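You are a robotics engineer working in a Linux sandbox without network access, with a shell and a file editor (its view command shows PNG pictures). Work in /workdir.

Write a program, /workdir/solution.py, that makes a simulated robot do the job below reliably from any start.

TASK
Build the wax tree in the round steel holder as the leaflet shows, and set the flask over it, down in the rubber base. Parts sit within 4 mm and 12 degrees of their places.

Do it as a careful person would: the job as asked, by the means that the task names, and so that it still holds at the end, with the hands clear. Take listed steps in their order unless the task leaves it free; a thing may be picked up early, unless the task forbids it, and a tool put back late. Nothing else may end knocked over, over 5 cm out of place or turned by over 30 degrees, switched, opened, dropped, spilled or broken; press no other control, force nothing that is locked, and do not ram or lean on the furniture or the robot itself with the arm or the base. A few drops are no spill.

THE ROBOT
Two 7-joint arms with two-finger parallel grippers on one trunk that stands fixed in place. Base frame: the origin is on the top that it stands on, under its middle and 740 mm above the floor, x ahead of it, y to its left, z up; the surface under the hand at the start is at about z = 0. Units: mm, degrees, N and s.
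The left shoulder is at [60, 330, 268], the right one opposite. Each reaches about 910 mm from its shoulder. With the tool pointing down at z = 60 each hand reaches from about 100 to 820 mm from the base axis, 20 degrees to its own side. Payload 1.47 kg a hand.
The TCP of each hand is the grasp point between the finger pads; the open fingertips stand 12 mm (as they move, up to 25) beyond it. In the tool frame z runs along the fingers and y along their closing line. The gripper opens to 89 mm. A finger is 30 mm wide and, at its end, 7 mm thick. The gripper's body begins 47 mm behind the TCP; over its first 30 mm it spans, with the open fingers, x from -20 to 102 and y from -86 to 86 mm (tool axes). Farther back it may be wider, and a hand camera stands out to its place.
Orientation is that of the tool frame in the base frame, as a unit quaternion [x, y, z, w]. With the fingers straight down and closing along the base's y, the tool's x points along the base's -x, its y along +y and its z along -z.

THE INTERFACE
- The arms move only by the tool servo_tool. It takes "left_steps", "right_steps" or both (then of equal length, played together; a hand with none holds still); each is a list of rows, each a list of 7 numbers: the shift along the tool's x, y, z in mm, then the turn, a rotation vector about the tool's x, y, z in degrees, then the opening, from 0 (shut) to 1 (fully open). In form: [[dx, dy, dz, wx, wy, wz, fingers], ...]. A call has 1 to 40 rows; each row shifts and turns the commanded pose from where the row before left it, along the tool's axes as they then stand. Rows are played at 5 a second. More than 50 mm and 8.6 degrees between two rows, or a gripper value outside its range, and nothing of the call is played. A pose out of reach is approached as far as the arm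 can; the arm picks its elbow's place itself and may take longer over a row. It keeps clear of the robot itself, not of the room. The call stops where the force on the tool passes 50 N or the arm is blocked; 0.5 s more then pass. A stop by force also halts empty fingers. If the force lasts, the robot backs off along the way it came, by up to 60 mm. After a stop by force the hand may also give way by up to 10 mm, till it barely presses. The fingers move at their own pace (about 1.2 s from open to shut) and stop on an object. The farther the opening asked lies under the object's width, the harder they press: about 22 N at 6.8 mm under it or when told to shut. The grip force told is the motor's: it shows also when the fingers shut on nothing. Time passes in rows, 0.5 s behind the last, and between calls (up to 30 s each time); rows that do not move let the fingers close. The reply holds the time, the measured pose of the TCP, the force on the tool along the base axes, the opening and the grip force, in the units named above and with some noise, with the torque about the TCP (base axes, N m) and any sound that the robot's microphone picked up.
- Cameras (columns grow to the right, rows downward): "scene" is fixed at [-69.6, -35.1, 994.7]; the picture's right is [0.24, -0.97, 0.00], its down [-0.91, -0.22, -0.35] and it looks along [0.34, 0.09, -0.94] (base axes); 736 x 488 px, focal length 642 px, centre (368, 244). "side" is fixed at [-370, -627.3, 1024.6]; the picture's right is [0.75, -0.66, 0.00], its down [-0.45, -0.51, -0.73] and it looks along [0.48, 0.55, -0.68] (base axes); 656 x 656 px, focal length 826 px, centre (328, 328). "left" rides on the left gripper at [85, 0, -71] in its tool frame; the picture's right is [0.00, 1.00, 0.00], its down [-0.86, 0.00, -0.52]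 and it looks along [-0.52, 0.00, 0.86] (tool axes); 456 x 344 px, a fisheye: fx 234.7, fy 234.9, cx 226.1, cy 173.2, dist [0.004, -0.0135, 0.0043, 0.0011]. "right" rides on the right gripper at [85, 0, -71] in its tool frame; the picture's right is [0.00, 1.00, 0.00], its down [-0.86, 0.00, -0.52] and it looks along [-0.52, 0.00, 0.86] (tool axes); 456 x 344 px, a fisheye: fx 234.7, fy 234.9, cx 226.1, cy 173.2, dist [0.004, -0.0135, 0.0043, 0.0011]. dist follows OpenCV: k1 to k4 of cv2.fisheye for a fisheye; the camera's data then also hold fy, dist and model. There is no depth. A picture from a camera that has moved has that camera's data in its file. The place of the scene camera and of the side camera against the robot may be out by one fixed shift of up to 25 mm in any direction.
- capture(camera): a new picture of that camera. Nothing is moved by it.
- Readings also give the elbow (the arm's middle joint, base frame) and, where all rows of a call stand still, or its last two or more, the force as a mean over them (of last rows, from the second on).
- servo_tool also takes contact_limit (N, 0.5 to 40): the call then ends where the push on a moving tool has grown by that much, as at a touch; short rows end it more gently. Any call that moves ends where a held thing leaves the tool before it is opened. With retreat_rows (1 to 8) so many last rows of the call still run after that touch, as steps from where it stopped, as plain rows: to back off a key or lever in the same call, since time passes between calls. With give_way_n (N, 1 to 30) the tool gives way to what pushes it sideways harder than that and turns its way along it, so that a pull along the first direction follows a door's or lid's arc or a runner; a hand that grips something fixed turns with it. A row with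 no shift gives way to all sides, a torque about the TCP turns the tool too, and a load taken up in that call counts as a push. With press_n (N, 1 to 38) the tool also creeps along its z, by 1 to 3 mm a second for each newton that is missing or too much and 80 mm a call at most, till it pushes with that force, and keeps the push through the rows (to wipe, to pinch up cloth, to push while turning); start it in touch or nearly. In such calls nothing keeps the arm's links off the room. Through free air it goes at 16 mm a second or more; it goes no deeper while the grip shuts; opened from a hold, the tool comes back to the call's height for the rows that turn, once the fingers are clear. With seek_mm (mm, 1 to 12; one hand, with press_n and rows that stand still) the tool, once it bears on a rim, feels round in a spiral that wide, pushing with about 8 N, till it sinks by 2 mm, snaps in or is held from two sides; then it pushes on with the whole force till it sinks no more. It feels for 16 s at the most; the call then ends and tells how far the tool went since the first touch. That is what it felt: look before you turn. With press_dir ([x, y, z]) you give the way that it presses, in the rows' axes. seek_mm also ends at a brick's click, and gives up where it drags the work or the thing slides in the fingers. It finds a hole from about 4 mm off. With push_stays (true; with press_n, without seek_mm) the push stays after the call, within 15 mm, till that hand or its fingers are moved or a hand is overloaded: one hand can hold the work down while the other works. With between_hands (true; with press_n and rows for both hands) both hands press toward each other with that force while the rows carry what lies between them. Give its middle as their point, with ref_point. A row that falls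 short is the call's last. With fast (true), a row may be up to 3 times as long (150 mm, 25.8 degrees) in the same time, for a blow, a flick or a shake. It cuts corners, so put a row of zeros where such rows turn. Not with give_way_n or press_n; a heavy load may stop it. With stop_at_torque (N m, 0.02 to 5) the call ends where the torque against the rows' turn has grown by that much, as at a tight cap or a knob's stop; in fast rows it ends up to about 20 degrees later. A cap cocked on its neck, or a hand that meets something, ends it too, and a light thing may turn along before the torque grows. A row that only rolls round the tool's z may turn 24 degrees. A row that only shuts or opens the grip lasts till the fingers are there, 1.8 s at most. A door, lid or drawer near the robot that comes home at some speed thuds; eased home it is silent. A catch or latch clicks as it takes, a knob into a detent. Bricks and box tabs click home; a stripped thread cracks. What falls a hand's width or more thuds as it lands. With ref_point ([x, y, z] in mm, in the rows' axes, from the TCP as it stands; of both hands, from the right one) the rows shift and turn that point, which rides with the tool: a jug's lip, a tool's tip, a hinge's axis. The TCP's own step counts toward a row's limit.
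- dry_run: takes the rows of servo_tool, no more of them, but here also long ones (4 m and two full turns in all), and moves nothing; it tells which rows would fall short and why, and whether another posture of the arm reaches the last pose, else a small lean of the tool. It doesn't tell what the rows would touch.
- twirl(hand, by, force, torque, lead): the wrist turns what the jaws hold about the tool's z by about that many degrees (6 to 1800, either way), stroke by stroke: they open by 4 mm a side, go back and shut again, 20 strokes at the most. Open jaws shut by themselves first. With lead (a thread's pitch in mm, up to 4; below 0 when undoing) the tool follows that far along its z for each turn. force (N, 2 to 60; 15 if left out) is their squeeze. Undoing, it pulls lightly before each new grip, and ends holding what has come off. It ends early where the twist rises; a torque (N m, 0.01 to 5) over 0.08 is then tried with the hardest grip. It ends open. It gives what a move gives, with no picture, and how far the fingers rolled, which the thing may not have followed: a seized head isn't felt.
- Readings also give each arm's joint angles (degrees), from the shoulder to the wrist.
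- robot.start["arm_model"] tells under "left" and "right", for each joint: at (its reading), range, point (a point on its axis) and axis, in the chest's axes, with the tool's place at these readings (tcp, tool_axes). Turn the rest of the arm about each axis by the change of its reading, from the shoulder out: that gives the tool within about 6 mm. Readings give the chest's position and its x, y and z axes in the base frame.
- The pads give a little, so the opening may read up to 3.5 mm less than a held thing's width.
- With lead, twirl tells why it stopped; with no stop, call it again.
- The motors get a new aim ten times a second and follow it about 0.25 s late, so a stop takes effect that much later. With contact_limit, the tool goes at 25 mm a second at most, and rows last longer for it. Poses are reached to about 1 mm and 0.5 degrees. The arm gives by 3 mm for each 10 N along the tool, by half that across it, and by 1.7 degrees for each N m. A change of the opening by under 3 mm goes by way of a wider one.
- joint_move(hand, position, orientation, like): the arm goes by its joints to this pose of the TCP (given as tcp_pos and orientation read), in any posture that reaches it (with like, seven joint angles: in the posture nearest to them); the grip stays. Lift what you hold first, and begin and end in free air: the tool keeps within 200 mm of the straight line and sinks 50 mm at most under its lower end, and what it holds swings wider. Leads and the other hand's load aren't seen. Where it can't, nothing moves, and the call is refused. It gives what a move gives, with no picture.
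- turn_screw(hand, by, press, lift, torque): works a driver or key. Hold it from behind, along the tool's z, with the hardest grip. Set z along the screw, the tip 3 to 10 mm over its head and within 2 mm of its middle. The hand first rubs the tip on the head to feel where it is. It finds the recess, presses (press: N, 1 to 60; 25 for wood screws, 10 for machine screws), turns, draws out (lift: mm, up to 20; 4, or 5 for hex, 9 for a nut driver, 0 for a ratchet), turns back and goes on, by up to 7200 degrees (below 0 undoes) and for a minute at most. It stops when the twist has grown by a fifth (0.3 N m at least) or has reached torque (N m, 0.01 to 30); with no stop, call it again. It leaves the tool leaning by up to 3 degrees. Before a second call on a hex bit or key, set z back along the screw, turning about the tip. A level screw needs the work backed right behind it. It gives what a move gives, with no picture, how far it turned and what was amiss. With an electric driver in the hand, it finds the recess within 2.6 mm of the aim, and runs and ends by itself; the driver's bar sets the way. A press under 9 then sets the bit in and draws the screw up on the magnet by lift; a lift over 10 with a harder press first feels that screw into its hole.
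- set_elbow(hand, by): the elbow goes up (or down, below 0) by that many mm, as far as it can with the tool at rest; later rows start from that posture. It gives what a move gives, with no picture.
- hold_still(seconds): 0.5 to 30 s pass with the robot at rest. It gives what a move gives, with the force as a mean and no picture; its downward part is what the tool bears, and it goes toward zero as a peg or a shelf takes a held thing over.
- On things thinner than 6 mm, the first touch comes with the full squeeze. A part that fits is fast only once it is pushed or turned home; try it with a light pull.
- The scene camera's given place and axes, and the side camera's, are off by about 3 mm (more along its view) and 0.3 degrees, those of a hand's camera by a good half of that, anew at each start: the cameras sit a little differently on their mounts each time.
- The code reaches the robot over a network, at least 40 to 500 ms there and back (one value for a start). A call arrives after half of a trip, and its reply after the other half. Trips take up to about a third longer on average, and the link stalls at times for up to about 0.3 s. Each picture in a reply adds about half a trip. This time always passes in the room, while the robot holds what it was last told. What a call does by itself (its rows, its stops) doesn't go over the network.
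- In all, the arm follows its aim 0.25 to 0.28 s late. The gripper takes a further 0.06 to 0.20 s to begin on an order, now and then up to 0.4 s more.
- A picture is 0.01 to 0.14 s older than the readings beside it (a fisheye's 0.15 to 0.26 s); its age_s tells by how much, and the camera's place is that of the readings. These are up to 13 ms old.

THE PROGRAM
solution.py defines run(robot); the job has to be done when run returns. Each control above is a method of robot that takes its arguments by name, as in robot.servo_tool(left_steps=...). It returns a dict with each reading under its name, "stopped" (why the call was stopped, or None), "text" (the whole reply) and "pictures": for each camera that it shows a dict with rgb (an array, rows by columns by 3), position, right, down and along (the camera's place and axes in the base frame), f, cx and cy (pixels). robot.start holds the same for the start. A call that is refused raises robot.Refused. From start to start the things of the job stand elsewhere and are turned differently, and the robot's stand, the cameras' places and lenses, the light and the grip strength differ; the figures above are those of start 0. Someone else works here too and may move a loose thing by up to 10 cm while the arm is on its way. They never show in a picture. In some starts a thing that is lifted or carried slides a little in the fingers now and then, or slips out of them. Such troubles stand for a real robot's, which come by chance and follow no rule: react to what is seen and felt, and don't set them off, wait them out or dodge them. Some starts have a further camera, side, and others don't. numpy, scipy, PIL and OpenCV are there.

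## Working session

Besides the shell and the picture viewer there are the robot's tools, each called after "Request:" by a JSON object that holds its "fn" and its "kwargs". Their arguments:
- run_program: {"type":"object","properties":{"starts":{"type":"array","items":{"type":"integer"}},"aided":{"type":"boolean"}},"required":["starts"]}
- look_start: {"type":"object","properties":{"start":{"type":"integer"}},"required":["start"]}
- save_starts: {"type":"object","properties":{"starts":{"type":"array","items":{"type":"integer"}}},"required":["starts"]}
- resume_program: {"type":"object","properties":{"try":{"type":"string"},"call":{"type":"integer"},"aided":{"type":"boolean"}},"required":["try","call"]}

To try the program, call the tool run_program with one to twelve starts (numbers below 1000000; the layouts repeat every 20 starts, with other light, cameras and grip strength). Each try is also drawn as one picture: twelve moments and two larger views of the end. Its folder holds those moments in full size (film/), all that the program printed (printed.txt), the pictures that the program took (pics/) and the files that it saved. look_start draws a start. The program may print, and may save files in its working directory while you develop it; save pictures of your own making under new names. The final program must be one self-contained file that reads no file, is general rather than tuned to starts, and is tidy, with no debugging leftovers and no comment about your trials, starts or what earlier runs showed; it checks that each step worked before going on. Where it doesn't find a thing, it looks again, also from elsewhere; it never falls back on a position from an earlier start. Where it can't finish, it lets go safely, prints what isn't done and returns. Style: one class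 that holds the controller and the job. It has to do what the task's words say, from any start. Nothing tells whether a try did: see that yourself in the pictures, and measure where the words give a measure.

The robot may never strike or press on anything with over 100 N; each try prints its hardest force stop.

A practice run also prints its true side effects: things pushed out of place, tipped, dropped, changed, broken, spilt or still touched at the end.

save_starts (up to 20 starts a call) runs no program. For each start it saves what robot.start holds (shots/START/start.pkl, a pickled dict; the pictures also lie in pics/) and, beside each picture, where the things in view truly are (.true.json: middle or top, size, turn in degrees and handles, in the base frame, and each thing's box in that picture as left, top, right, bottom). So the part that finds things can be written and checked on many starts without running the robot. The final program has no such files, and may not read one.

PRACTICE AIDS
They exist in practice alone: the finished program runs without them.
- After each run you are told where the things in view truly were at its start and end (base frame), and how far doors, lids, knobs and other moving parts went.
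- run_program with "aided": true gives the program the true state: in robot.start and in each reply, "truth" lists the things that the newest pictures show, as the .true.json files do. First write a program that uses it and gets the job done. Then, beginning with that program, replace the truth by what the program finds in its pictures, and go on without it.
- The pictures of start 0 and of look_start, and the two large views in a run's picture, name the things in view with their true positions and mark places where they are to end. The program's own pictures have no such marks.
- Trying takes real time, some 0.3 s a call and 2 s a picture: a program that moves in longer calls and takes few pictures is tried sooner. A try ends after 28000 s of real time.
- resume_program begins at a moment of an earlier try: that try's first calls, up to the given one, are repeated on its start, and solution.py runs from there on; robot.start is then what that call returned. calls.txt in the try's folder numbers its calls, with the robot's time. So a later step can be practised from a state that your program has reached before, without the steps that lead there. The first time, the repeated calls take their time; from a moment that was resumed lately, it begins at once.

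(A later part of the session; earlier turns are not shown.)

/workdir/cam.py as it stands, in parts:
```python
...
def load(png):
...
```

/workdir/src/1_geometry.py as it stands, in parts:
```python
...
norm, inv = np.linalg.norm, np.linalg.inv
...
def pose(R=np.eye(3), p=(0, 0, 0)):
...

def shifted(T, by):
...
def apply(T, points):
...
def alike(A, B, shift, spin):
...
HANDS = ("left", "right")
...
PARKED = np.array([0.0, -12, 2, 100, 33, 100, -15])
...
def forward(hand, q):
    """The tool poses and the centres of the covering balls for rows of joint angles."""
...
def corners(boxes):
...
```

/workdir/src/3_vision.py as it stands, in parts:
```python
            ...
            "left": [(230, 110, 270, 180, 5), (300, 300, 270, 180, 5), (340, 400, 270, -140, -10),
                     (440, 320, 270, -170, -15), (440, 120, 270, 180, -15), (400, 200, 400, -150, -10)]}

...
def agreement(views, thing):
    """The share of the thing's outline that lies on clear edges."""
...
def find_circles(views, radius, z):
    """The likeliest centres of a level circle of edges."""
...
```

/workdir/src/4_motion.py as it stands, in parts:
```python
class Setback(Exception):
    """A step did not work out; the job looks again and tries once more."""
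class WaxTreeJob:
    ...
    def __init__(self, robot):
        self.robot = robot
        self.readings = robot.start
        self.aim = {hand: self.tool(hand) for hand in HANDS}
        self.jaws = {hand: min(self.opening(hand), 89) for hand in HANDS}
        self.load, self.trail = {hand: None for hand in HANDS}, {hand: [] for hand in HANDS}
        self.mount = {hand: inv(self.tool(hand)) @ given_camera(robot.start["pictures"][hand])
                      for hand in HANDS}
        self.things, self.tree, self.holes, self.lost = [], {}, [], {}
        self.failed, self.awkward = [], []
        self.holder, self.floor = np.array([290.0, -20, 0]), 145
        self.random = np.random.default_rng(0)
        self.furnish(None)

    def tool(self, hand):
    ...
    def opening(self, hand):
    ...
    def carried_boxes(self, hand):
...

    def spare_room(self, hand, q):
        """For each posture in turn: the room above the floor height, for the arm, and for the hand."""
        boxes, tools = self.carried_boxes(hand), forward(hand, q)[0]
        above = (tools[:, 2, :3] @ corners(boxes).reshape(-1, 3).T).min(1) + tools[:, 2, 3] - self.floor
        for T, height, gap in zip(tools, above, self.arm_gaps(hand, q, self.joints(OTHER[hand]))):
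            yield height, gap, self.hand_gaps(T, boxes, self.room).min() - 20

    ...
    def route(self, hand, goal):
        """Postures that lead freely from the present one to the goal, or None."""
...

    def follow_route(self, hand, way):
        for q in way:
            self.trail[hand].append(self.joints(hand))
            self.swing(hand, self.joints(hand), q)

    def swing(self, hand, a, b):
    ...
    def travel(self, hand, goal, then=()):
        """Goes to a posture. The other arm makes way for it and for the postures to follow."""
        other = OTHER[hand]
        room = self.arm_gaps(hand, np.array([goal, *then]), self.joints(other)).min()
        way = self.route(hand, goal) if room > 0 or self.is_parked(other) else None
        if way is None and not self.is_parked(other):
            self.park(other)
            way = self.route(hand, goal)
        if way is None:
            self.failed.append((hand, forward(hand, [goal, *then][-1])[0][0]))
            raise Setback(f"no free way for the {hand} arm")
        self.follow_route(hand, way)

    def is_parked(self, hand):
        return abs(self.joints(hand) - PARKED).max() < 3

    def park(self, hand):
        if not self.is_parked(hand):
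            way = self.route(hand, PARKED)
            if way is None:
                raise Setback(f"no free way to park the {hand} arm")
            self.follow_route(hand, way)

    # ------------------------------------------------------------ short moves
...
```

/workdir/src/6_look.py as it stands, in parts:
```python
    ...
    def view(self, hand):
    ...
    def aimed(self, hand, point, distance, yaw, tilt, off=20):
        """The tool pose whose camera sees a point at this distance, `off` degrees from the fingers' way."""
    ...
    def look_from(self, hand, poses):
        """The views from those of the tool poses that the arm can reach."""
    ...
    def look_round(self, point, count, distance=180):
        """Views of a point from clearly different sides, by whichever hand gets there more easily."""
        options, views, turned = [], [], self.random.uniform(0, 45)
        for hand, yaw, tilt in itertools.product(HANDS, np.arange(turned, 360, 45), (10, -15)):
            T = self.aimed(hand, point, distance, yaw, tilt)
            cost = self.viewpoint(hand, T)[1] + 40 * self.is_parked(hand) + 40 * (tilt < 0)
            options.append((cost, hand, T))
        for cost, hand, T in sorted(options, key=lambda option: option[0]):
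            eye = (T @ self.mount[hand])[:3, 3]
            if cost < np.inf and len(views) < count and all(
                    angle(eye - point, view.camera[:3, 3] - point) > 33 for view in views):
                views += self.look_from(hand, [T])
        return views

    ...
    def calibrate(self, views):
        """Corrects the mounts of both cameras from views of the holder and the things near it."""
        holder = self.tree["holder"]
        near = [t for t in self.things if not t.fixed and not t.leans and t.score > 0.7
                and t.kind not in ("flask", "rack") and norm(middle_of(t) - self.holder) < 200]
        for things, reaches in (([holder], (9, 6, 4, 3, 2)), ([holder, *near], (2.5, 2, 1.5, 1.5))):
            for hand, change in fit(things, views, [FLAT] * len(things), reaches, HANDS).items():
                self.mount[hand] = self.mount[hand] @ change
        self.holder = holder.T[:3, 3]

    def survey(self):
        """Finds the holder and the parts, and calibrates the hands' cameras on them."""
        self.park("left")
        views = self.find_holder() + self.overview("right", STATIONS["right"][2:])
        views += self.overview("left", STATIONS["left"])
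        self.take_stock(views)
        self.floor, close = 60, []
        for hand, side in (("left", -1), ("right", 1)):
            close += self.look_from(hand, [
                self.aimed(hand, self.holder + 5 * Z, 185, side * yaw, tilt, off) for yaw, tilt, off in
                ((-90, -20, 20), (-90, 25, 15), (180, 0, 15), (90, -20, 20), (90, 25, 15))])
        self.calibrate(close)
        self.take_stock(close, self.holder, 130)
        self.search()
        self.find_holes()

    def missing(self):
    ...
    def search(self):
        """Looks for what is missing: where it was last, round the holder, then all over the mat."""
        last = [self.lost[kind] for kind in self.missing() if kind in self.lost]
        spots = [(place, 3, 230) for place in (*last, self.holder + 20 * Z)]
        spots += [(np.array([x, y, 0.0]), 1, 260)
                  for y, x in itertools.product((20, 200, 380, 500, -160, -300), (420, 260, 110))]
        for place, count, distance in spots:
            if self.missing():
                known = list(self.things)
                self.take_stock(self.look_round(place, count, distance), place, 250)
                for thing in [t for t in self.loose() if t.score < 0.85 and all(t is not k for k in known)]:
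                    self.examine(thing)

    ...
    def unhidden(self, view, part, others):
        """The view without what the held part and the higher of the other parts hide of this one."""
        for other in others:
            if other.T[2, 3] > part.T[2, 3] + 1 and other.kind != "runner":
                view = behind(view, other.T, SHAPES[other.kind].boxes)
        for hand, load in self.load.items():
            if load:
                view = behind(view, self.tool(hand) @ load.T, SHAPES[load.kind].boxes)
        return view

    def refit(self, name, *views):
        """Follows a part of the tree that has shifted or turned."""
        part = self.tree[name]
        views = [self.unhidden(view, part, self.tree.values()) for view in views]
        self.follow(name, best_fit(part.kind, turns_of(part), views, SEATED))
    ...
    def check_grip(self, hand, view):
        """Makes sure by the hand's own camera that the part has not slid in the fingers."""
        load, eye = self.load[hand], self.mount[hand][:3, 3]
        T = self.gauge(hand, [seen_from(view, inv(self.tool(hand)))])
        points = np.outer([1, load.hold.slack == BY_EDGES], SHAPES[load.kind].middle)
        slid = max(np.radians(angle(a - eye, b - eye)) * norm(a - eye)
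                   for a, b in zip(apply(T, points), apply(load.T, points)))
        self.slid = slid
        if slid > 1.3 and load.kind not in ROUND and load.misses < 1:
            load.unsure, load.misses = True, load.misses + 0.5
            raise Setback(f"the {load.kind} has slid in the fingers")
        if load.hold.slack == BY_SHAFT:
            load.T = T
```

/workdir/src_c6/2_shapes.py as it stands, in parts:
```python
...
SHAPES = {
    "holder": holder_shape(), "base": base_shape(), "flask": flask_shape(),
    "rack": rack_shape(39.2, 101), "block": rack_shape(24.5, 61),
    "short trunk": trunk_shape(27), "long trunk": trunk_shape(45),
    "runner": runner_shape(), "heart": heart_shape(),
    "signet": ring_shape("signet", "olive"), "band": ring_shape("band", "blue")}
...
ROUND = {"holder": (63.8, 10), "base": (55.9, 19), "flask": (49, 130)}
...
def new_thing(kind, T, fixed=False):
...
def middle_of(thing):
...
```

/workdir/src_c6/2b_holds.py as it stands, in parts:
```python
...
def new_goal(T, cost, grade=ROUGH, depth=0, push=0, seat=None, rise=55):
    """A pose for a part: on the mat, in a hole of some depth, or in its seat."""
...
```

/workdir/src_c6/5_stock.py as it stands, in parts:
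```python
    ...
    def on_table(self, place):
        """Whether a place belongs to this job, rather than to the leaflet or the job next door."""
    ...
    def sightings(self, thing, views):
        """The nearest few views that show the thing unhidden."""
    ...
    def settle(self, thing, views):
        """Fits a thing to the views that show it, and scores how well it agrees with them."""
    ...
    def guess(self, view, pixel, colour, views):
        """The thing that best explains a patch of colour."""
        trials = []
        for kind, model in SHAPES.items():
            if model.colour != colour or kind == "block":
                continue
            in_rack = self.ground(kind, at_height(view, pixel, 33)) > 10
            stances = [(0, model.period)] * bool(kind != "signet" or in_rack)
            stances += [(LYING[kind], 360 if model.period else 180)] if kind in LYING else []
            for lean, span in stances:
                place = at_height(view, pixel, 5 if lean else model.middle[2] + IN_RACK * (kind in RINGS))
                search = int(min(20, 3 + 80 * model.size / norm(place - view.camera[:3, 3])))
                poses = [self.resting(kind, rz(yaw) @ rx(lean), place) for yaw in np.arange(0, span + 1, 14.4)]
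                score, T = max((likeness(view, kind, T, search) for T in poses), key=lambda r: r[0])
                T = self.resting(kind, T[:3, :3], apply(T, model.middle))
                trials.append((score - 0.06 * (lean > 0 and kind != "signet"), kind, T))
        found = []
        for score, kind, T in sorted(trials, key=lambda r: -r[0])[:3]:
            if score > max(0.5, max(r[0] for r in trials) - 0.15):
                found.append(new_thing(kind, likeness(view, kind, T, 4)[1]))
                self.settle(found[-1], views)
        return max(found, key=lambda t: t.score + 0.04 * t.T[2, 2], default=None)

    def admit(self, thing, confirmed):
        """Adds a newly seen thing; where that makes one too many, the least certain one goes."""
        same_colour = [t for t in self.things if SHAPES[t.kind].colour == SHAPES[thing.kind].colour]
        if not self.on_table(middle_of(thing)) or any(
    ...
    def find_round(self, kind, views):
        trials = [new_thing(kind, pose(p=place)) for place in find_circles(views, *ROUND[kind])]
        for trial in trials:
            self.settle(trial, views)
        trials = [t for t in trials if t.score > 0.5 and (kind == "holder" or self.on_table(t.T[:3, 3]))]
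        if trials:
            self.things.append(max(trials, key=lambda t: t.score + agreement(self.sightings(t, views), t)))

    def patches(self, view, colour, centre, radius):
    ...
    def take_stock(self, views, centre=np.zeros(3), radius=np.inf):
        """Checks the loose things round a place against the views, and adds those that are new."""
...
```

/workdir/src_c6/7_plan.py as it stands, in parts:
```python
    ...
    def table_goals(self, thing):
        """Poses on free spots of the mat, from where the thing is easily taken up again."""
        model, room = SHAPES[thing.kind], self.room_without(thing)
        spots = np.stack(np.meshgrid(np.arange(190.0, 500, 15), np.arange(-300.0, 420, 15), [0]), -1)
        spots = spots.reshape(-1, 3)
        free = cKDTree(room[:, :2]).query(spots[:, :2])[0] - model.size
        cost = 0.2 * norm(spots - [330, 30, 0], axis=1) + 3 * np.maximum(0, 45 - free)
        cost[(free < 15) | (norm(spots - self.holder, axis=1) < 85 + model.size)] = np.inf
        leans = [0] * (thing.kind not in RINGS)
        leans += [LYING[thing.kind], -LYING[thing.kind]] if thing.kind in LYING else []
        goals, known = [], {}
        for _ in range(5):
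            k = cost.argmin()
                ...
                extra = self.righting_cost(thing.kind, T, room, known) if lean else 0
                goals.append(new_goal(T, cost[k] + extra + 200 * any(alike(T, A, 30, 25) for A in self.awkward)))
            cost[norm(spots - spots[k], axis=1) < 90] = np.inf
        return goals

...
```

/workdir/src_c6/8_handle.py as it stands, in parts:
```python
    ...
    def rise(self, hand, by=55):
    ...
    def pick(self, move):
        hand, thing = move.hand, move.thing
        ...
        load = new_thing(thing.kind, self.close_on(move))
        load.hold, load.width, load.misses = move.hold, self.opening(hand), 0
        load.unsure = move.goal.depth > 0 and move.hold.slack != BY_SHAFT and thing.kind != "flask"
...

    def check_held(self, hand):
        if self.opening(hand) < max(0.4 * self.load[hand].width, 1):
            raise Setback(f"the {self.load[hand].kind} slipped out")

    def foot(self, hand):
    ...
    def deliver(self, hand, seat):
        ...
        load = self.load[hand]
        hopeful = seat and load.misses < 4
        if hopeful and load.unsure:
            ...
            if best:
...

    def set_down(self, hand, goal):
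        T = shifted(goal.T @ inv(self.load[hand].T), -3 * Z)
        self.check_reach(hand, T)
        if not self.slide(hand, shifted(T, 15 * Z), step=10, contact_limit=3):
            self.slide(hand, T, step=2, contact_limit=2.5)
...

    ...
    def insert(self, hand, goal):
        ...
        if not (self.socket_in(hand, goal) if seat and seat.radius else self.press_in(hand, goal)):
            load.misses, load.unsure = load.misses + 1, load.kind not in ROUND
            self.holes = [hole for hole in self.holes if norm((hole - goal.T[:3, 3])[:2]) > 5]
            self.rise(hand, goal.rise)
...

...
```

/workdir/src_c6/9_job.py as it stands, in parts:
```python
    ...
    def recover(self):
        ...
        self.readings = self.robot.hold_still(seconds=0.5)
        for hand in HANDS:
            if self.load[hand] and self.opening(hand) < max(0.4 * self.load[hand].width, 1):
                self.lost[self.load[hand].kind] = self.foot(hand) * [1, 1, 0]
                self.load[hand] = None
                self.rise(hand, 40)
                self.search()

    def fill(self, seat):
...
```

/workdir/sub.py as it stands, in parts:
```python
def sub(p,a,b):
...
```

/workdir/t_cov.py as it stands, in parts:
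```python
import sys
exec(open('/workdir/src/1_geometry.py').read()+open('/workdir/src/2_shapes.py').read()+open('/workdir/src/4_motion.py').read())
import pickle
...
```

```bash
cd /workdir && cat mk.py dev_head.py lg.py sub.py job.py data.py; ls; ls runs
```

```text
import sys,glob,base64,os
a=sys.argv[1:]
s=''.join(open(f).read() for f in sorted(glob.glob('/workdir/src/*.py')))
if a[:1]!=['final']:
    s+=open('/workdir/dev_head.py').read()
    for x in a:
        if x.endswith('.pkl'): s+='STATE=(%d,%r)\n'%(int(x[-8:-4]),base64.b64encode(open(x,'rb').read()))
        elif x.isdigit(): s+='UNTIL=%s\n'%x
        elif x.endswith('.py'): s+=open(x).read()
open('/workdir/solution.py','w').write(s);compile(s,'solution.py','exec');print(len(s.split('\n')),'lines')

import pickle,builtins,traceback,base64,time as _time,copy as _copy
np.set_printoptions(precision=1,suppress=True,linewidth=220)
_log=open('log.txt','w')
def log(*a): builtins.print(*a,file=_log,flush=True)
class Tap:
    """development only: logs every call and keeps the pictures with the truth"""
    def __init__(s,r): s._r=r;s.Refused=r.Refused;s.start=r.start;s.n=0;s.t=0;s.truth=None;s.extra=None
    def __getattr__(s,name):
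        def call(**kw):
            try: o=getattr(s._r,name)(**kw)
            except s.Refused as e: log('   !REFUSED',name,e);raise
            s.n+=1;s.t=o.get('time_s',s.t)
            if name=='capture':
                t=o.get('truth');s.truth=t['things'] if isinstance(t,dict) else t
                pickle.dump(dict(o,truth=s.truth,extra=s.extra() if s.extra else None),open('cap%04d.pkl'%s.n,'wb'))
                log('   #%d capture'%s.n,kw['camera'])
            elif name=='dry_run':
                if 'short' in o['text']: log('   !dry',o['text'][:300])
            elif name!='hold_still':
                h=kw.get('hand') or ('left' if 'left_steps' in kw else 'right')
                snd=[l for l in o['text'].split('\n') if 'sound' in l or 'heard' in l or 'short' in l]
                st=o['stopped'] or '';st='TOUCH' if 'as much as was asked' in st else st[:160]
                log('   #%d %.0fs %s %s'%(s.n,s.t,name[:5],h[0]),np.array(o[h+'_tcp_pos']),'F',np.array(o[h+'_wrist_force']),'w',o[h+'_gripper_width'],(str(np.array(o[h+'_joint angles']).round().astype(int))+(' !DEV like %s'%np.array(kw['like']).round().astype(int) if abs(np.array(kw['like'])-o[h+'_joint angles']).max()>15 else '')) if name[0]=='j' else 'L%s'%kw.get('contact_limit',''),st,snd or '')
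            return o
        return call
def _bare(t):
    return None if t is None else SimpleNamespace(**{**vars(t),'views':[]})
def _state(j):
    th=[_bare(t) for t in j.things];ix={id(t):k for k,t in enumerate(j.things)}
    return dict(things=th,tree={n:th[ix[id(t)]] for n,t in j.tree.items() if id(t) in ix},load={h:_bare(l) for h,l in j.load.items()},aim=j.aim,jaws=j.jaws,mount=j.mount,holder=j.holder,floor=j.floor,holes=j.holes,trail={h:t[-4:] for h,t in j.trail.items()},failed=j.failed,lost=j.lost,awkward=j.awkward,readings={k:v for k,v in j.readings.items() if k not in('pictures','truth')})
def _d(t): return '%s%s y%.0f t%.0f s%.2f%s'%(t.kind,middle_of(t).round(1),heading(t.T[:,0]),angle(t.T[:3,2],Z),t.score,'L'*t.leans)
def _hook(name,before=None,after=None):
    f=getattr(WaxTreeJob,name)
    def g(j,*a,**k):
        c=before(j,*a) if before else None
        r=f(j,*a,**k)
        if after: after(j,r,c,*a)
        return r
    setattr(WaxTreeJob,name,g)
_adv=WaxTreeJob.advance
def _advance(j,seat):
    pickle.dump(_state(j),open('state%04d.pkl'%j.robot.n,'wb'))
    try: return _adv(j,seat)
    except Setback as e: log('SETBACK #%d'%j.robot.n,seat.name,e);raise
WaxTreeJob.advance=_advance
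_hook('fill',lambda j,s:(s.name not in j.tree) and log('== %s #%d %.0fs'%(s.name,j.robot.n,j.robot.t)))
_hook('survey',None,lambda j,r,c:log('SURVEY missing',j.missing(),'\n  '+'\n  '.join(_d(t) for t in j.things)))
_hook('calibrate',lambda j,v:dict(j.mount),lambda j,r,c,v:log('CALIB',[(h,(inv(c[h])@j.mount[h])[:3,3].round(2),turn_vector((inv(c[h])@j.mount[h])[:3,:3]).round(2)) for h in HANDS],j.holder))
_hook('pick',lambda j,m:log('PICK #%d'%j.robot.n,m.hand,_d(m.thing),'tilt %.0f cost %.0f'%(angle((m.thing.T@inv(m.hold.grip))[:3,2],-Z),m.way.cost),'hold',m.hold.cost,'seat' if m.goal.seat else 'rack' if m.goal.depth else 'aside'),lambda j,r,c,m:log(' got w %.1f (%.1f)'%(j.load[m.hand].width,m.hold.width),_d(m.thing)))
def _g(j,r,c,h,v):
    l=j.load[h];log(' GAUGE #%d'%j.robot.n,len(v),l.kind,'agree %.2f'%agreement(v,new_thing(l.kind,r)),'dfoot',(r-l.T)[:3,3].round(1),'drot',turn_vector(r[:3,:3]@l.T[:3,:3].T).round(1))
_hook('gauge',None,_g)
_hook('check_grip',None,lambda j,r,c,h,v:log(' slid %.2f'%j.slid))
_hook('lean_of',None,lambda j,r,c,n,v:log(' LEAN #%d %.1f'%(j.robot.n,r)))
_hook('find_holes',None,lambda j,r,c:log('HOLES',*[apply(inv(j.all_of('rack')[0].T),h)[:2].round(1) for h in j.holes]))
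_hook('refit',lambda j,n,*v:j.tree[n].T,lambda j,r,c,n,*v:log(' REFIT #%d'%j.robot.n,n,(j.tree[n].T-c)[:2,3].round(1),'yaw %.1f -> %.1f'%(heading(c[:,0]),heading(j.tree[n].T[:,0])),'agree %.2f'%agreement([j.unhidden(u,j.tree[n],j.tree.values()) for u in v],j.tree[n])))
def _i(j,h,g): j._goal=g;log(' INSERT #%d'%j.robot.n,g.seat.name if g.seat else 'rack',h,'yaw %.0f'%heading(g.T[:,0]),'lean %.0f'%angle(j.tool(h)[:3,2],-Z))
_hook('insert',_i)
_hook('set_down',lambda j,h,g:setattr(j,'_goal',g))
_hook('let_go',lambda j,h:log(' LETGO foot',j.foot(h),'off',(j.foot(h)-j._goal.T[:3,3]).round(1) if hasattr(j,'_goal') else ''))
_hook('square_up',lambda j,s:log(' TURN #%d'%j.robot.n,s.name,'%.1f'%j.yaw_error(s,j.tree[s.name].T)))
_hook('search',lambda j,*p:j.missing() and log('SEARCH #%d'%j.robot.n,j.missing(),*p),lambda j,r,c,*p:j.missing() and log(' still missing',j.missing()))
_hook('examine',lambda j,t:log('EXAMINE #%d'%j.robot.n,_d(t)),lambda j,r,c,t:log('  ->',[_d(u) for u in j.things if norm(middle_of(u)-middle_of(t))<30]))
_hook('rack_shift',None,lambda j,r,c,*a:log(' RACKSHIFT',r))
_hook('confirm',lambda j,s,V:log(' CONFIRM #%d'%j.robot.n,s.name,['%.2f'%likeness(v,s.kind,j.tree[s.name].T,4)[0] for v in V]))
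_hook('review',None,lambda j,r,c,st:log('REVIEW #%d'%j.robot.n,r,[(s.name,round(j.yaw_error(s,j.tree[s.name].T))) for s in st if s.name in j.tree and s.yaw is not None]))
def _ts(j,r,c,*a):
    now={id(t) for t in j.things};was={id(t) for t in c}
    if len(was)>2:
        for t in c:
            if id(t) not in now: log(' -lost #%d'%j.robot.n,_d(t))
        for t in j.things:
            if id(t) not in was: log(' +new #%d'%j.robot.n,_d(t))
_hook('take_stock',lambda j,*a:list(j.things),_ts)
STATE=None;UNTIL=None
def run(robot):
    r=Tap(robot)
    if STATE:
        n,st=STATE;st=pickle.loads(base64.b64decode(st));r.n=n
        r.start=dict(st['readings'],pictures={h:dict(right=X,down=Y,along=Z,position=0*X) for h in HANDS})
    j=WaxTreeJob(r);r.extra=lambda:_state(j)
    if STATE:
        vars(j).update(st);j.furnish(j.holder);j.survey=lambda:None
    if UNTIL:
        global STAGES
        full=[len(g) for g in STAGES];STAGES=[g for g in ([x for x in g if any(x is y for y in SEATS[:UNTIL])] for g in STAGES) if g]
        rv=j.review;j.review=lambda st:len(st)!=full[[g[0] is st[0] for g in STAGES].index(True)] or rv(st)
    try: j.work()
    except Exception: log('CRASH',traceback.format_exc());builtins.print('CRASH')
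    log('END %.0fs #%d'%(r.t,r.n),'cpu %.0f'%_time.process_time())
import sys,re
# lg.py RUN [pattern] [lo hi]: summary of a run's log
run=sys.argv[1];pat=sys.argv[2] if len(sys.argv)>2 and sys.argv[2] else r"^==|SETBACK|CRASH|Error|END|SEARCH|EXAMINE|TURN|-lost|\+new|!dry|missing \['|REVIEW.*False|stopped"
lo,hi=(int(sys.argv[3]),int(sys.argv[4])) if len(sys.argv)>4 else (0,99999)
h='';prev=None;n=0;cur=0
for l in open('/workdir/runs/%s/log.txt'%run):
    m=re.search(r'#(\d+)',l)
    if m: cur=int(m[1])
    if not lo<=cur<=hi or not re.search(pat,l): continue
    l=re.sub(r'stopped \([a-z]* hand\): ','',l.rstrip());l=re.sub(r'; the commanded.*','',l);l=re.sub(r'  +',' ',l)
    if l.startswith('=='): h+=' '+l[3:].split(' #')[0].replace(' ','');continue
    if h: print('=='+h);h=''
    k=re.sub(r'#\d+','',l)
    if k==prev: n+=1;continue
    if n: print('   (x%d)'%(n+1))
    n=0;prev=k;print(l[:220])
if n: print('   (x%d)'%(n+1))
if h: print('=='+h)
def sub(p,a,b):
    s=open('/workdir/src/'+p).read();assert s.count(a)==1,(p,s.count(a),a);open('/workdir/src/'+p,'w').write(s.replace(a,b))
import glob,pickle,sys,time as _t
exec(open('/workdir/data.py').read())
exec(''.join(open(f).read() for f in sorted(glob.glob('/workdir/src/[4-9]_*.py'))))
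def job(st):
    if isinstance(st,str): st=pickle.load(open(st,'rb'))
    if not isinstance(st,dict): st=vars(st)
    j=WaxTreeJob.__new__(WaxTreeJob);j.lost={};j.awkward=[];vars(j).update(st);j.random=np.random.default_rng(0);j.trail={h:[] for h in HANDS};j.furnish(j.holder);return j
import glob,pickle,sys,time as _t
exec(''.join(open(f).read() for f in sorted(glob.glob('/workdir/src/[123]_*.py'))))
np.set_printoptions(precision=2,suppress=True,linewidth=200)
CAM=pose(ry(-31.3)@rz(90),[85,0,-71])
KIND={'rubber sprue base':'base','short wax trunk':'short trunk','long wax trunk':'long trunk','wax runner':'runner','green signet pattern':'signet','blue band pattern':'band','purple heart pattern':'heart'}
def folder(s): return glob.glob('/workdir/runs/00[89]_start%d'%s)[0]
def load_views(s):
    V=[];TT=[]
    for f in sorted(glob.glob(folder(s)+'/cap*.pkl')):
        o=pickle.load(open(f,'rb'))
        for t in o['truth'] or []:
            if not any(u['name']==t['name'] and np.linalg.norm(np.subtract(u['centre'],t['centre']))<3 for u in TT): TT.append(t)
        for h,p in o['pictures'].items():
            if h in HANDS:
                v=make_view(p,h,given_camera(p),[]);e=o.get('extra');v.tool=pose(Rotation.from_quat(e[h+'_orientation']).as_matrix(),e[h+'_tcp_pos']) if e else v.camera@inv(CAM);v.camera=v.tool@CAM if e else v.camera;v.screens=[(v.tool,hand_boxes(89)[:9])];v.rgb=p['rgb'];V.append(v)
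    return V,TT
def true_pose(t):
    k=KIND[t['name']];c=np.array(t['centre'],float);y=t['yaw'];S=SHAPES[k]
    R=rz(y-90) if k=='runner' else rz(y)
    if k=='signet': R=R@rx(t['tilt'])
    P=S.points@R.T;lo,hi=P.min(0),P.max(0)
    if k=='runner':
        P=S.points@rz(-90).T;return k,pose(R,c-rz(y)@((P.min(0)+P.max(0))/2))
    return k,pose(R,c-R@((S.points.min(0)+S.points.max(0))/2))
def crop(v,P,mm=30,out=260,img=None):
    P=np.array(P,float);e=v.camera[:3,3];w=P-e;d=norm(w);w/=d
    r=v.camera[:3,0];r=r-w*(r@w);r/=norm(r);dn=np.cross(w,r)
    g=(np.arange(out)-out/2+.5)*2*mm/out
    uv=project(v,P+g[None,:,None]*r+g[:,None,None]*dn).astype(np.float32)
    im=cv2.remap(v.rgb[...,::-1].copy() if img is None else img,uv[...,0],uv[...,1],cv2.INTER_CUBIC)
    im=np.clip((im/255.)**.75*255,0,255).astype(np.uint8)
    def pr(Q):
        Q=np.asarray(Q,float)-e;s=d/(Q@w);return np.stack([(Q@r)*s,(Q@dn)*s],-1)*out/2/mm+out/2-.5
    return np.ascontiguousarray(im),pr
def drawn(v,items,out=260,mm=None,at=None):
    S=SHAPES[items[0][0]];im,pr=crop(v,apply(items[0][1],S.middle) if at is None else at,mm or S.size*1.15,out)
    for k,T in items:
        P=outline(v,SHAPES[k],T)[0]
        for u in pr(apply(T,P)): cv2.circle(im,tuple(int(a) for a in np.round(u)),1,(0,255,255),-1)
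    return im
def sheet(ims,n=6,name='/workdir/v/l.png'):
    ims=list(ims)
    while len(ims)%n: ims.append(ims[0]*0)
    cv2.imwrite(name,np.vstack([np.hstack(ims[i:i+n]) for i in range(0,len(ims),n)]))
def label(im,t): cv2.putText(im,t,(3,13),0,.45,(255,255,255),1,cv2.LINE_AA);return im
exec(open('/workdir/src/2b_holds.py').read())
def cap(run,n):
    o=pickle.load(open('/workdir/runs/%s/cap%04d.pkl'%(run,n),'rb'));e=o['extra'];r=e['readings'];(h,p),=o['pictures'].items()
    tool={k:pose(Rotation.from_quat(r[k+'_orientation']).as_matrix(),r[k+'_tcp_pos']) for k in HANDS}
    v=make_view(p,h,tool[h]@e['mount'][h],[(tool[k],hand_boxes(r[k+'_gripper_width'])[:9 if k==h else None]) for k in HANDS]);v.rgb=p['rgb'];v.tool=tool;v.state=SimpleNamespace(**e);v.truth=o['truth'];v.n=n
    return v
base.py
cam.py
crops.py
data.py
dev_head.py
ed.py
ex.py
ex30.py
ex31.py
exlib.py
fit0.py
g1.py
g2.py
g3.py
g4.py
job.py
kin0.py
lg.py
mk.py
ov.py
pics
q1.pkl
q2.pkl
q3.pkl
runs
shots
show11.sh
solution.py
src
src_c4
src_c5
src_c6
start0
sub.py
t1.py
t10.py
t11.py
t12.py
t13.py
t14.py
t15.py
t16.py
t17.py
t18.py
t19.py
t2.py
t20.py
t21.py
t22.py
t23.py
t24.py
t25.py
t26.py
t27.py
t28.py
t29.py
t3.py
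t30.py
t31.py
t32.py
t33.py
t34.py
t35.py
t36.py
t37.py
t38.py
t39.py
t4.py
t40.py
t41.py
t42.py
t5.py
t6.py
t7.py
t8.py
t9.py
t_cov.py
t_kin.py
tr.py
tt.py
v
views.py
002_start0
003_start0
004_start0
005_start0
006_start0
007_start0
008_start0
008_start1
008_start10
008_start11
008_start2
008_start3
008_start4
008_start5
008_start6
008_start7
008_start8
008_start9
009_start12
009_start13
009_start14
009_start15
009_start16
009_start17
009_start18
009_start19
010_start0
010_start7
010_start9
011_start0
011_start1
011_start14
011_start17
012_start0
013_start0
014_start0
014_start1
014_start14
015_start14
016_start1
016_start14
016_start7
017_start1
017_start14
018_start14
019_start0
019_start10
019_start11
019_start12
019_start2
019_start3
019_start4
019_start5
019_start6
019_start7
019_start8
019_start9
020_start0
021_start0
022_start0
```

```bash
cd /workdir && cp -r src src_c7 && cat > ed.py <<'EOF'
from sub import sub
# floor
sub('4_motion.py','''        self.holder, self.floor = np.array([290.0, -20, 0]), 145
''','''        self.holder = np.array([290.0, -20, 0])
''')
sub('4_motion.py','''    def spare_room(self, hand, q):
        """For each posture in turn: the room above the floor height, for the arm, and for the hand."""
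        boxes, tools = self.carried_boxes(hand), forward(hand, q)[0]
        above = (tools[:, 2, :3] @ corners(boxes).reshape(-1, 3).T).min(1) + tools[:, 2, 3] - self.floor
''','''    def spare_room(self, hand, q):
        """For each posture in turn: the room above things not yet seen, for the arm, and for the hand."""
        boxes, tools = self.carried_boxes(hand), forward(hand, q)[0]
        floor = 150 if "flask" in self.missing() else 60
        above = (tools[:, 2, :3] @ corners(boxes).reshape(-1, 3).T).min(1) + tools[:, 2, 3] - floor
''')
sub('4_motion.py','''    def follow_route(self, hand, way):
        for q in way:
''','''    def follow_route(self, hand, way):
        if way is None:
            raise Setback(f"there is no free way for the {hand} arm")
        for q in way:
''')
sub('4_motion.py','''        if way is None:
            self.failed.append((hand, forward(hand, [goal, *then][-1])[0][0]))
            raise Setback(f"no free way for the {hand} arm")
        self.follow_route(hand, way)
''','''        try:
            self.follow_route(hand, way)
        except Setback:
            self.failed.append((hand, forward(hand, [goal, *then][-1])[0][0]))
            raise
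''')
sub('4_motion.py','''            way = self.route(hand, PARKED)
            if way is None:
                raise Setback(f"no free way to park the {hand} arm")
            self.follow_route(hand, way)
''','''            self.follow_route(hand, self.route(hand, PARKED))
''')
# round things
sub('5_stock.py','''        trials = [new_thing(kind, pose(p=place)) for place in find_circles(views, *ROUND[kind])]
        for trial in trials:
            self.settle(trial, views)
        trials = [t for t in trials if t.score > 0.5 and (kind == "holder" or self.on_table(t.T[:3, 3]))]
        if trials:
            self.things.append(max(trials, key=lambda t: t.score + agreement(self.sightings(t, views), t)))
''','''        found = []
        for place in find_circles(views, *ROUND[kind]):
            trial = new_thing(kind, pose(p=place))
            self.settle(trial, views)
            edges = agreement(self.sightings(trial, views), trial)
            if trial.score > 0.5 and edges > 0.38 and (kind == "holder" or self.on_table(trial.T[:3, 3])):
                found.append((trial.score + edges, trial))
        if found:
            self.things.append(max(found, key=lambda entry: entry[0])[1])
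''')
sub('3_vision.py','''(440, 320, 270, -170, -15), (440, 120, 270, 180, -15), (400, 200, 400, -150, -10)]}''',
'''(490, 380, 420, 180, -30), (440, 320, 270, -170, -15), (440, 120, 270, 180, -15),
                     (400, 200, 400, -150, -10)]}''')
sub('6_look.py','''        options, views, turned = [], [], self.random.uniform(0, 45)
''','''        options, views, turned = [], [], self.random.uniform(0, 45)
        if "flask" in self.missing():
            distance = max(distance, 310)
''')
sub('6_look.py','''        """Views of a point from clearly different sides, by whichever hand gets there more easily."""
''','''        """Views of a point from clearly different sides; from higher up while the tall flask is not found."""
''')
sub('6_look.py','''        """Corrects the mounts of both cameras from views of the holder and the things near it."""
        holder = self.tree["holder"]
''','''        """Corrects the mounts of both cameras from views of the holder; tells whether the views then agree."""
        holder = self.tree["holder"]
''')
sub('6_look.py','''        self.holder = holder.T[:3, 3]

    def survey''','''        self.holder = holder.T[:3, 3]
        return all(agreement([view for view in views if view.hand == hand], holder) > 0.55 for hand in HANDS)

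    def survey''')
sub('6_look.py','''        self.floor, close = 60, []
        for hand, side in (("left", -1), ("right", 1)):
            close += self.look_from(hand, [
                self.aimed(hand, self.holder + 5 * Z, 185, side * yaw, tilt, off) for yaw, tilt, off in
                ((-90, -20, 20), (-90, 25, 15), (180, 0, 15), (90, -20, 20), (90, 25, 15))])
        self.calibrate(close)
        self.take_stock(close, self.holder, 130)
''','''        if "flask" in self.missing():
            self.search()
        close = []
        for turned in (0, 30):
            for hand, side in (("left", -1), ("right", 1)):
                close += self.look_from(hand, [
                    self.aimed(hand, self.holder + 5 * Z, 185, side * (yaw + turned), tilt, off) for yaw, tilt, off in
                    ((-90, -20, 20), (-90, 25, 15), (180, 0, 15), (90, -20, 20), (90, 25, 15))])
            if self.calibrate(close):
                break
        self.take_stock(close, self.holder, 130)
''')
sub('6_look.py','''        spots += [(np.array([x, y, 0.0]), 1, 260)
                  for y, x in itertools.product((20, 200, 380, 500, -160, -300), (420, 260, 110))]
''','''        spots += [(np.array([x, y, 0.0]), 1, 260)
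                  for y, x in itertools.product((20, 200, 380, 500, -160, -300), (420, 260, 110, 570))
                  if x < 500 or y > 300]
''')
sub('6_look.py','''        self.slid = slid
        if slid > 1.3 and load.kind not in ROUND and load.misses < 1:
            load.unsure, load.misses = True, load.misses + 0.5
''','''        self.slid = slid
        if slid > 1.3 and load.kind not in ROUND and load.setbacks < 2:
            load.unsure = True
''')
sub('8_handle.py','load.hold, load.width, load.misses =','load.hold, load.width, load.setbacks =')
sub('8_handle.py','hopeful = seat and load.misses < 4','hopeful = seat and load.setbacks < 5')
sub('8_handle.py','''            load.misses, load.unsure = load.misses + 1, load.kind not in ROUND
''','''            load.unsure = load.kind not in ROUND
''')
sub('8_handle.py','''        T = shifted(goal.T @ inv(self.load[hand].T), -3 * Z)
''','''        T = shifted(goal.T @ inv(self.load[hand].T), -6 * Z)
''')
sub('8_handle.py','''shifted(T, 15 * Z), step=10, contact_limit=3):''','''shifted(T, 16 * Z), step=10, contact_limit=3):''')
sub('7_plan.py','''                goals.append(new_goal(T, cost[k] + extra + 200 * any(alike(T, A, 30, 25) for A in self.awkward)))
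''','''                extra += 200 * any(alike(T, A, 30, 25) for A in self.awkward)
                goals.append(new_goal(shifted(T, 3 * Z), cost[k] + extra))
''')
sub('7_plan.py','''"""Poses on free spots of the mat, from where the thing is easily taken up again."""''','''"""Poses just over free spots of the mat, from where the thing is easily taken up again."""''')
sub('9_job.py','''        for hand in HANDS:
            if self.load[hand] and self.opening(hand) < max(0.4 * self.load[hand].width, 1):
                self.lost[self.load[hand].kind] = self.foot(hand) * [1, 1, 0]
                self.load[hand] = None
                self.rise(hand, 40)
                self.search()
''','''        for hand, load in self.load.items():
            if load and self.holds(hand):
                load.setbacks += 1
            elif load:
                self.lost[load.kind] = apply(self.tool(hand), middle_of(load)) * [1, 1, 0]
                self.load[hand] = None
                self.rise(hand, np.clip(SHAPES[load.kind].height + 70 - self.tool(hand)[2, 3], 40, 100))
                self.search()
''')
sub('8_handle.py','''    def check_held(self, hand):
        if self.opening(hand) < max(0.4 * self.load[hand].width, 1):
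''','''    def holds(self, hand):
        return self.opening(hand) > max(0.4 * self.load[hand].width, 1)

    def check_held(self, hand):
        if not self.holds(hand):
''')
EOF
python ed.py && sed -i "s/floor=j.floor,//" dev_head.py && sed -i "s/_hook('calibrate',lambda j,v:dict(j.mount),lambda j,r,c,v:log('CALIB',/_hook('calibrate',lambda j,v:dict(j.mount),lambda j,r,c,v:log('CALIB',r,/" dev_head.py && grep -n "misses\|\.floor" src/*.py dev_head.py t11.py t38.py; python mk.py; grep -h -B1 -A2 "held thing\|slipped" runs/019_*/log.txt | cut -c1-200 | head -70
```

```text
src/3_vision.py:101:    corner = np.floor(pixels.min(0)) - margin
t11.py:3:    j=WaxTreeJob.__new__(WaxTreeJob);j.load={'left':None,'right':None};j.failed=[];j.floor=60;j.random=np.random.default_rng(0)
1994 lines
 GAUGE #218 4 signet agree 0.69 dfoot [-0.5 -0.   2.7] drot [-0.9 -3.1 -1.2]
   #219 324s joint l [197.6  44.9 148.2] F [-2.9 -0.3 -4. ] w 0.0 [ 49  -8   3 139  19  70  34] stopped (left hand): the held thing left the tool; the commanded pose is now the measured one ['heard: t
SETBACK #219 signet 1 the left arm was stopped on its way
   #221 326s servo l [200.8  44.3 190.6] F [-0.7 -0.7  0.2] w 0.0 L  
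--
   !REFUSED joint_move it found no way there; nothing moved
   #191 401s joint r [-80.2 153.5 345.1] F [-1.5 -0.3 -0.3] w 0.0 [  6 -55  93  94 -10  82 -32] stopped (right hand): the held thing left the tool; the commanded pose is now the measured one 
SETBACK #191 short trunk the right arm was stopped on its way
   #193 404s servo r [-88.7 127.1 370. ] F [-0.9  0.4  0.2] w 0.0 L  
--
 got w 4.7 (4.4) flask[500.  386.1  65. ] y-2 t0 s0.88
   #776 1186s joint l [460.8 358.5 180.5] F [0.3 0.1 0. ] w 0.0 [ 12 -10 -16 136  -3  54 -58] !DEV like [ 30 -10  -3 120  -1  70 -27] stopped (left hand): the held thing left the tool; the commanded p
SETBACK #776 flask the left arm was stopped on its way
   #778 1188s servo l [460.6 358.7 221.4] F [-0.4  0.3  0.2] w 0.0 L  
--
   #789 1209s servo l [517.6 397.1 151.1] F [ 2.3 -1.   9.8] w 51.2 L  
   #790 1210s joint l [513.  399.4 151. ] F [0.5 0.6 3.2] w 49.8 [  8  10 -19 118   6  62  13] !DEV like [ 11  -2 -22 128  -1  54 -84] stopped (left hand): the held thing left the tool; the commanded 
SETBACK #790 flask the left arm was stopped on its way
PICK #791 left flask[538.5 427.3  65. ] y-2 t0 s0.88 tilt 0 cost 32 hold 0 seat
```

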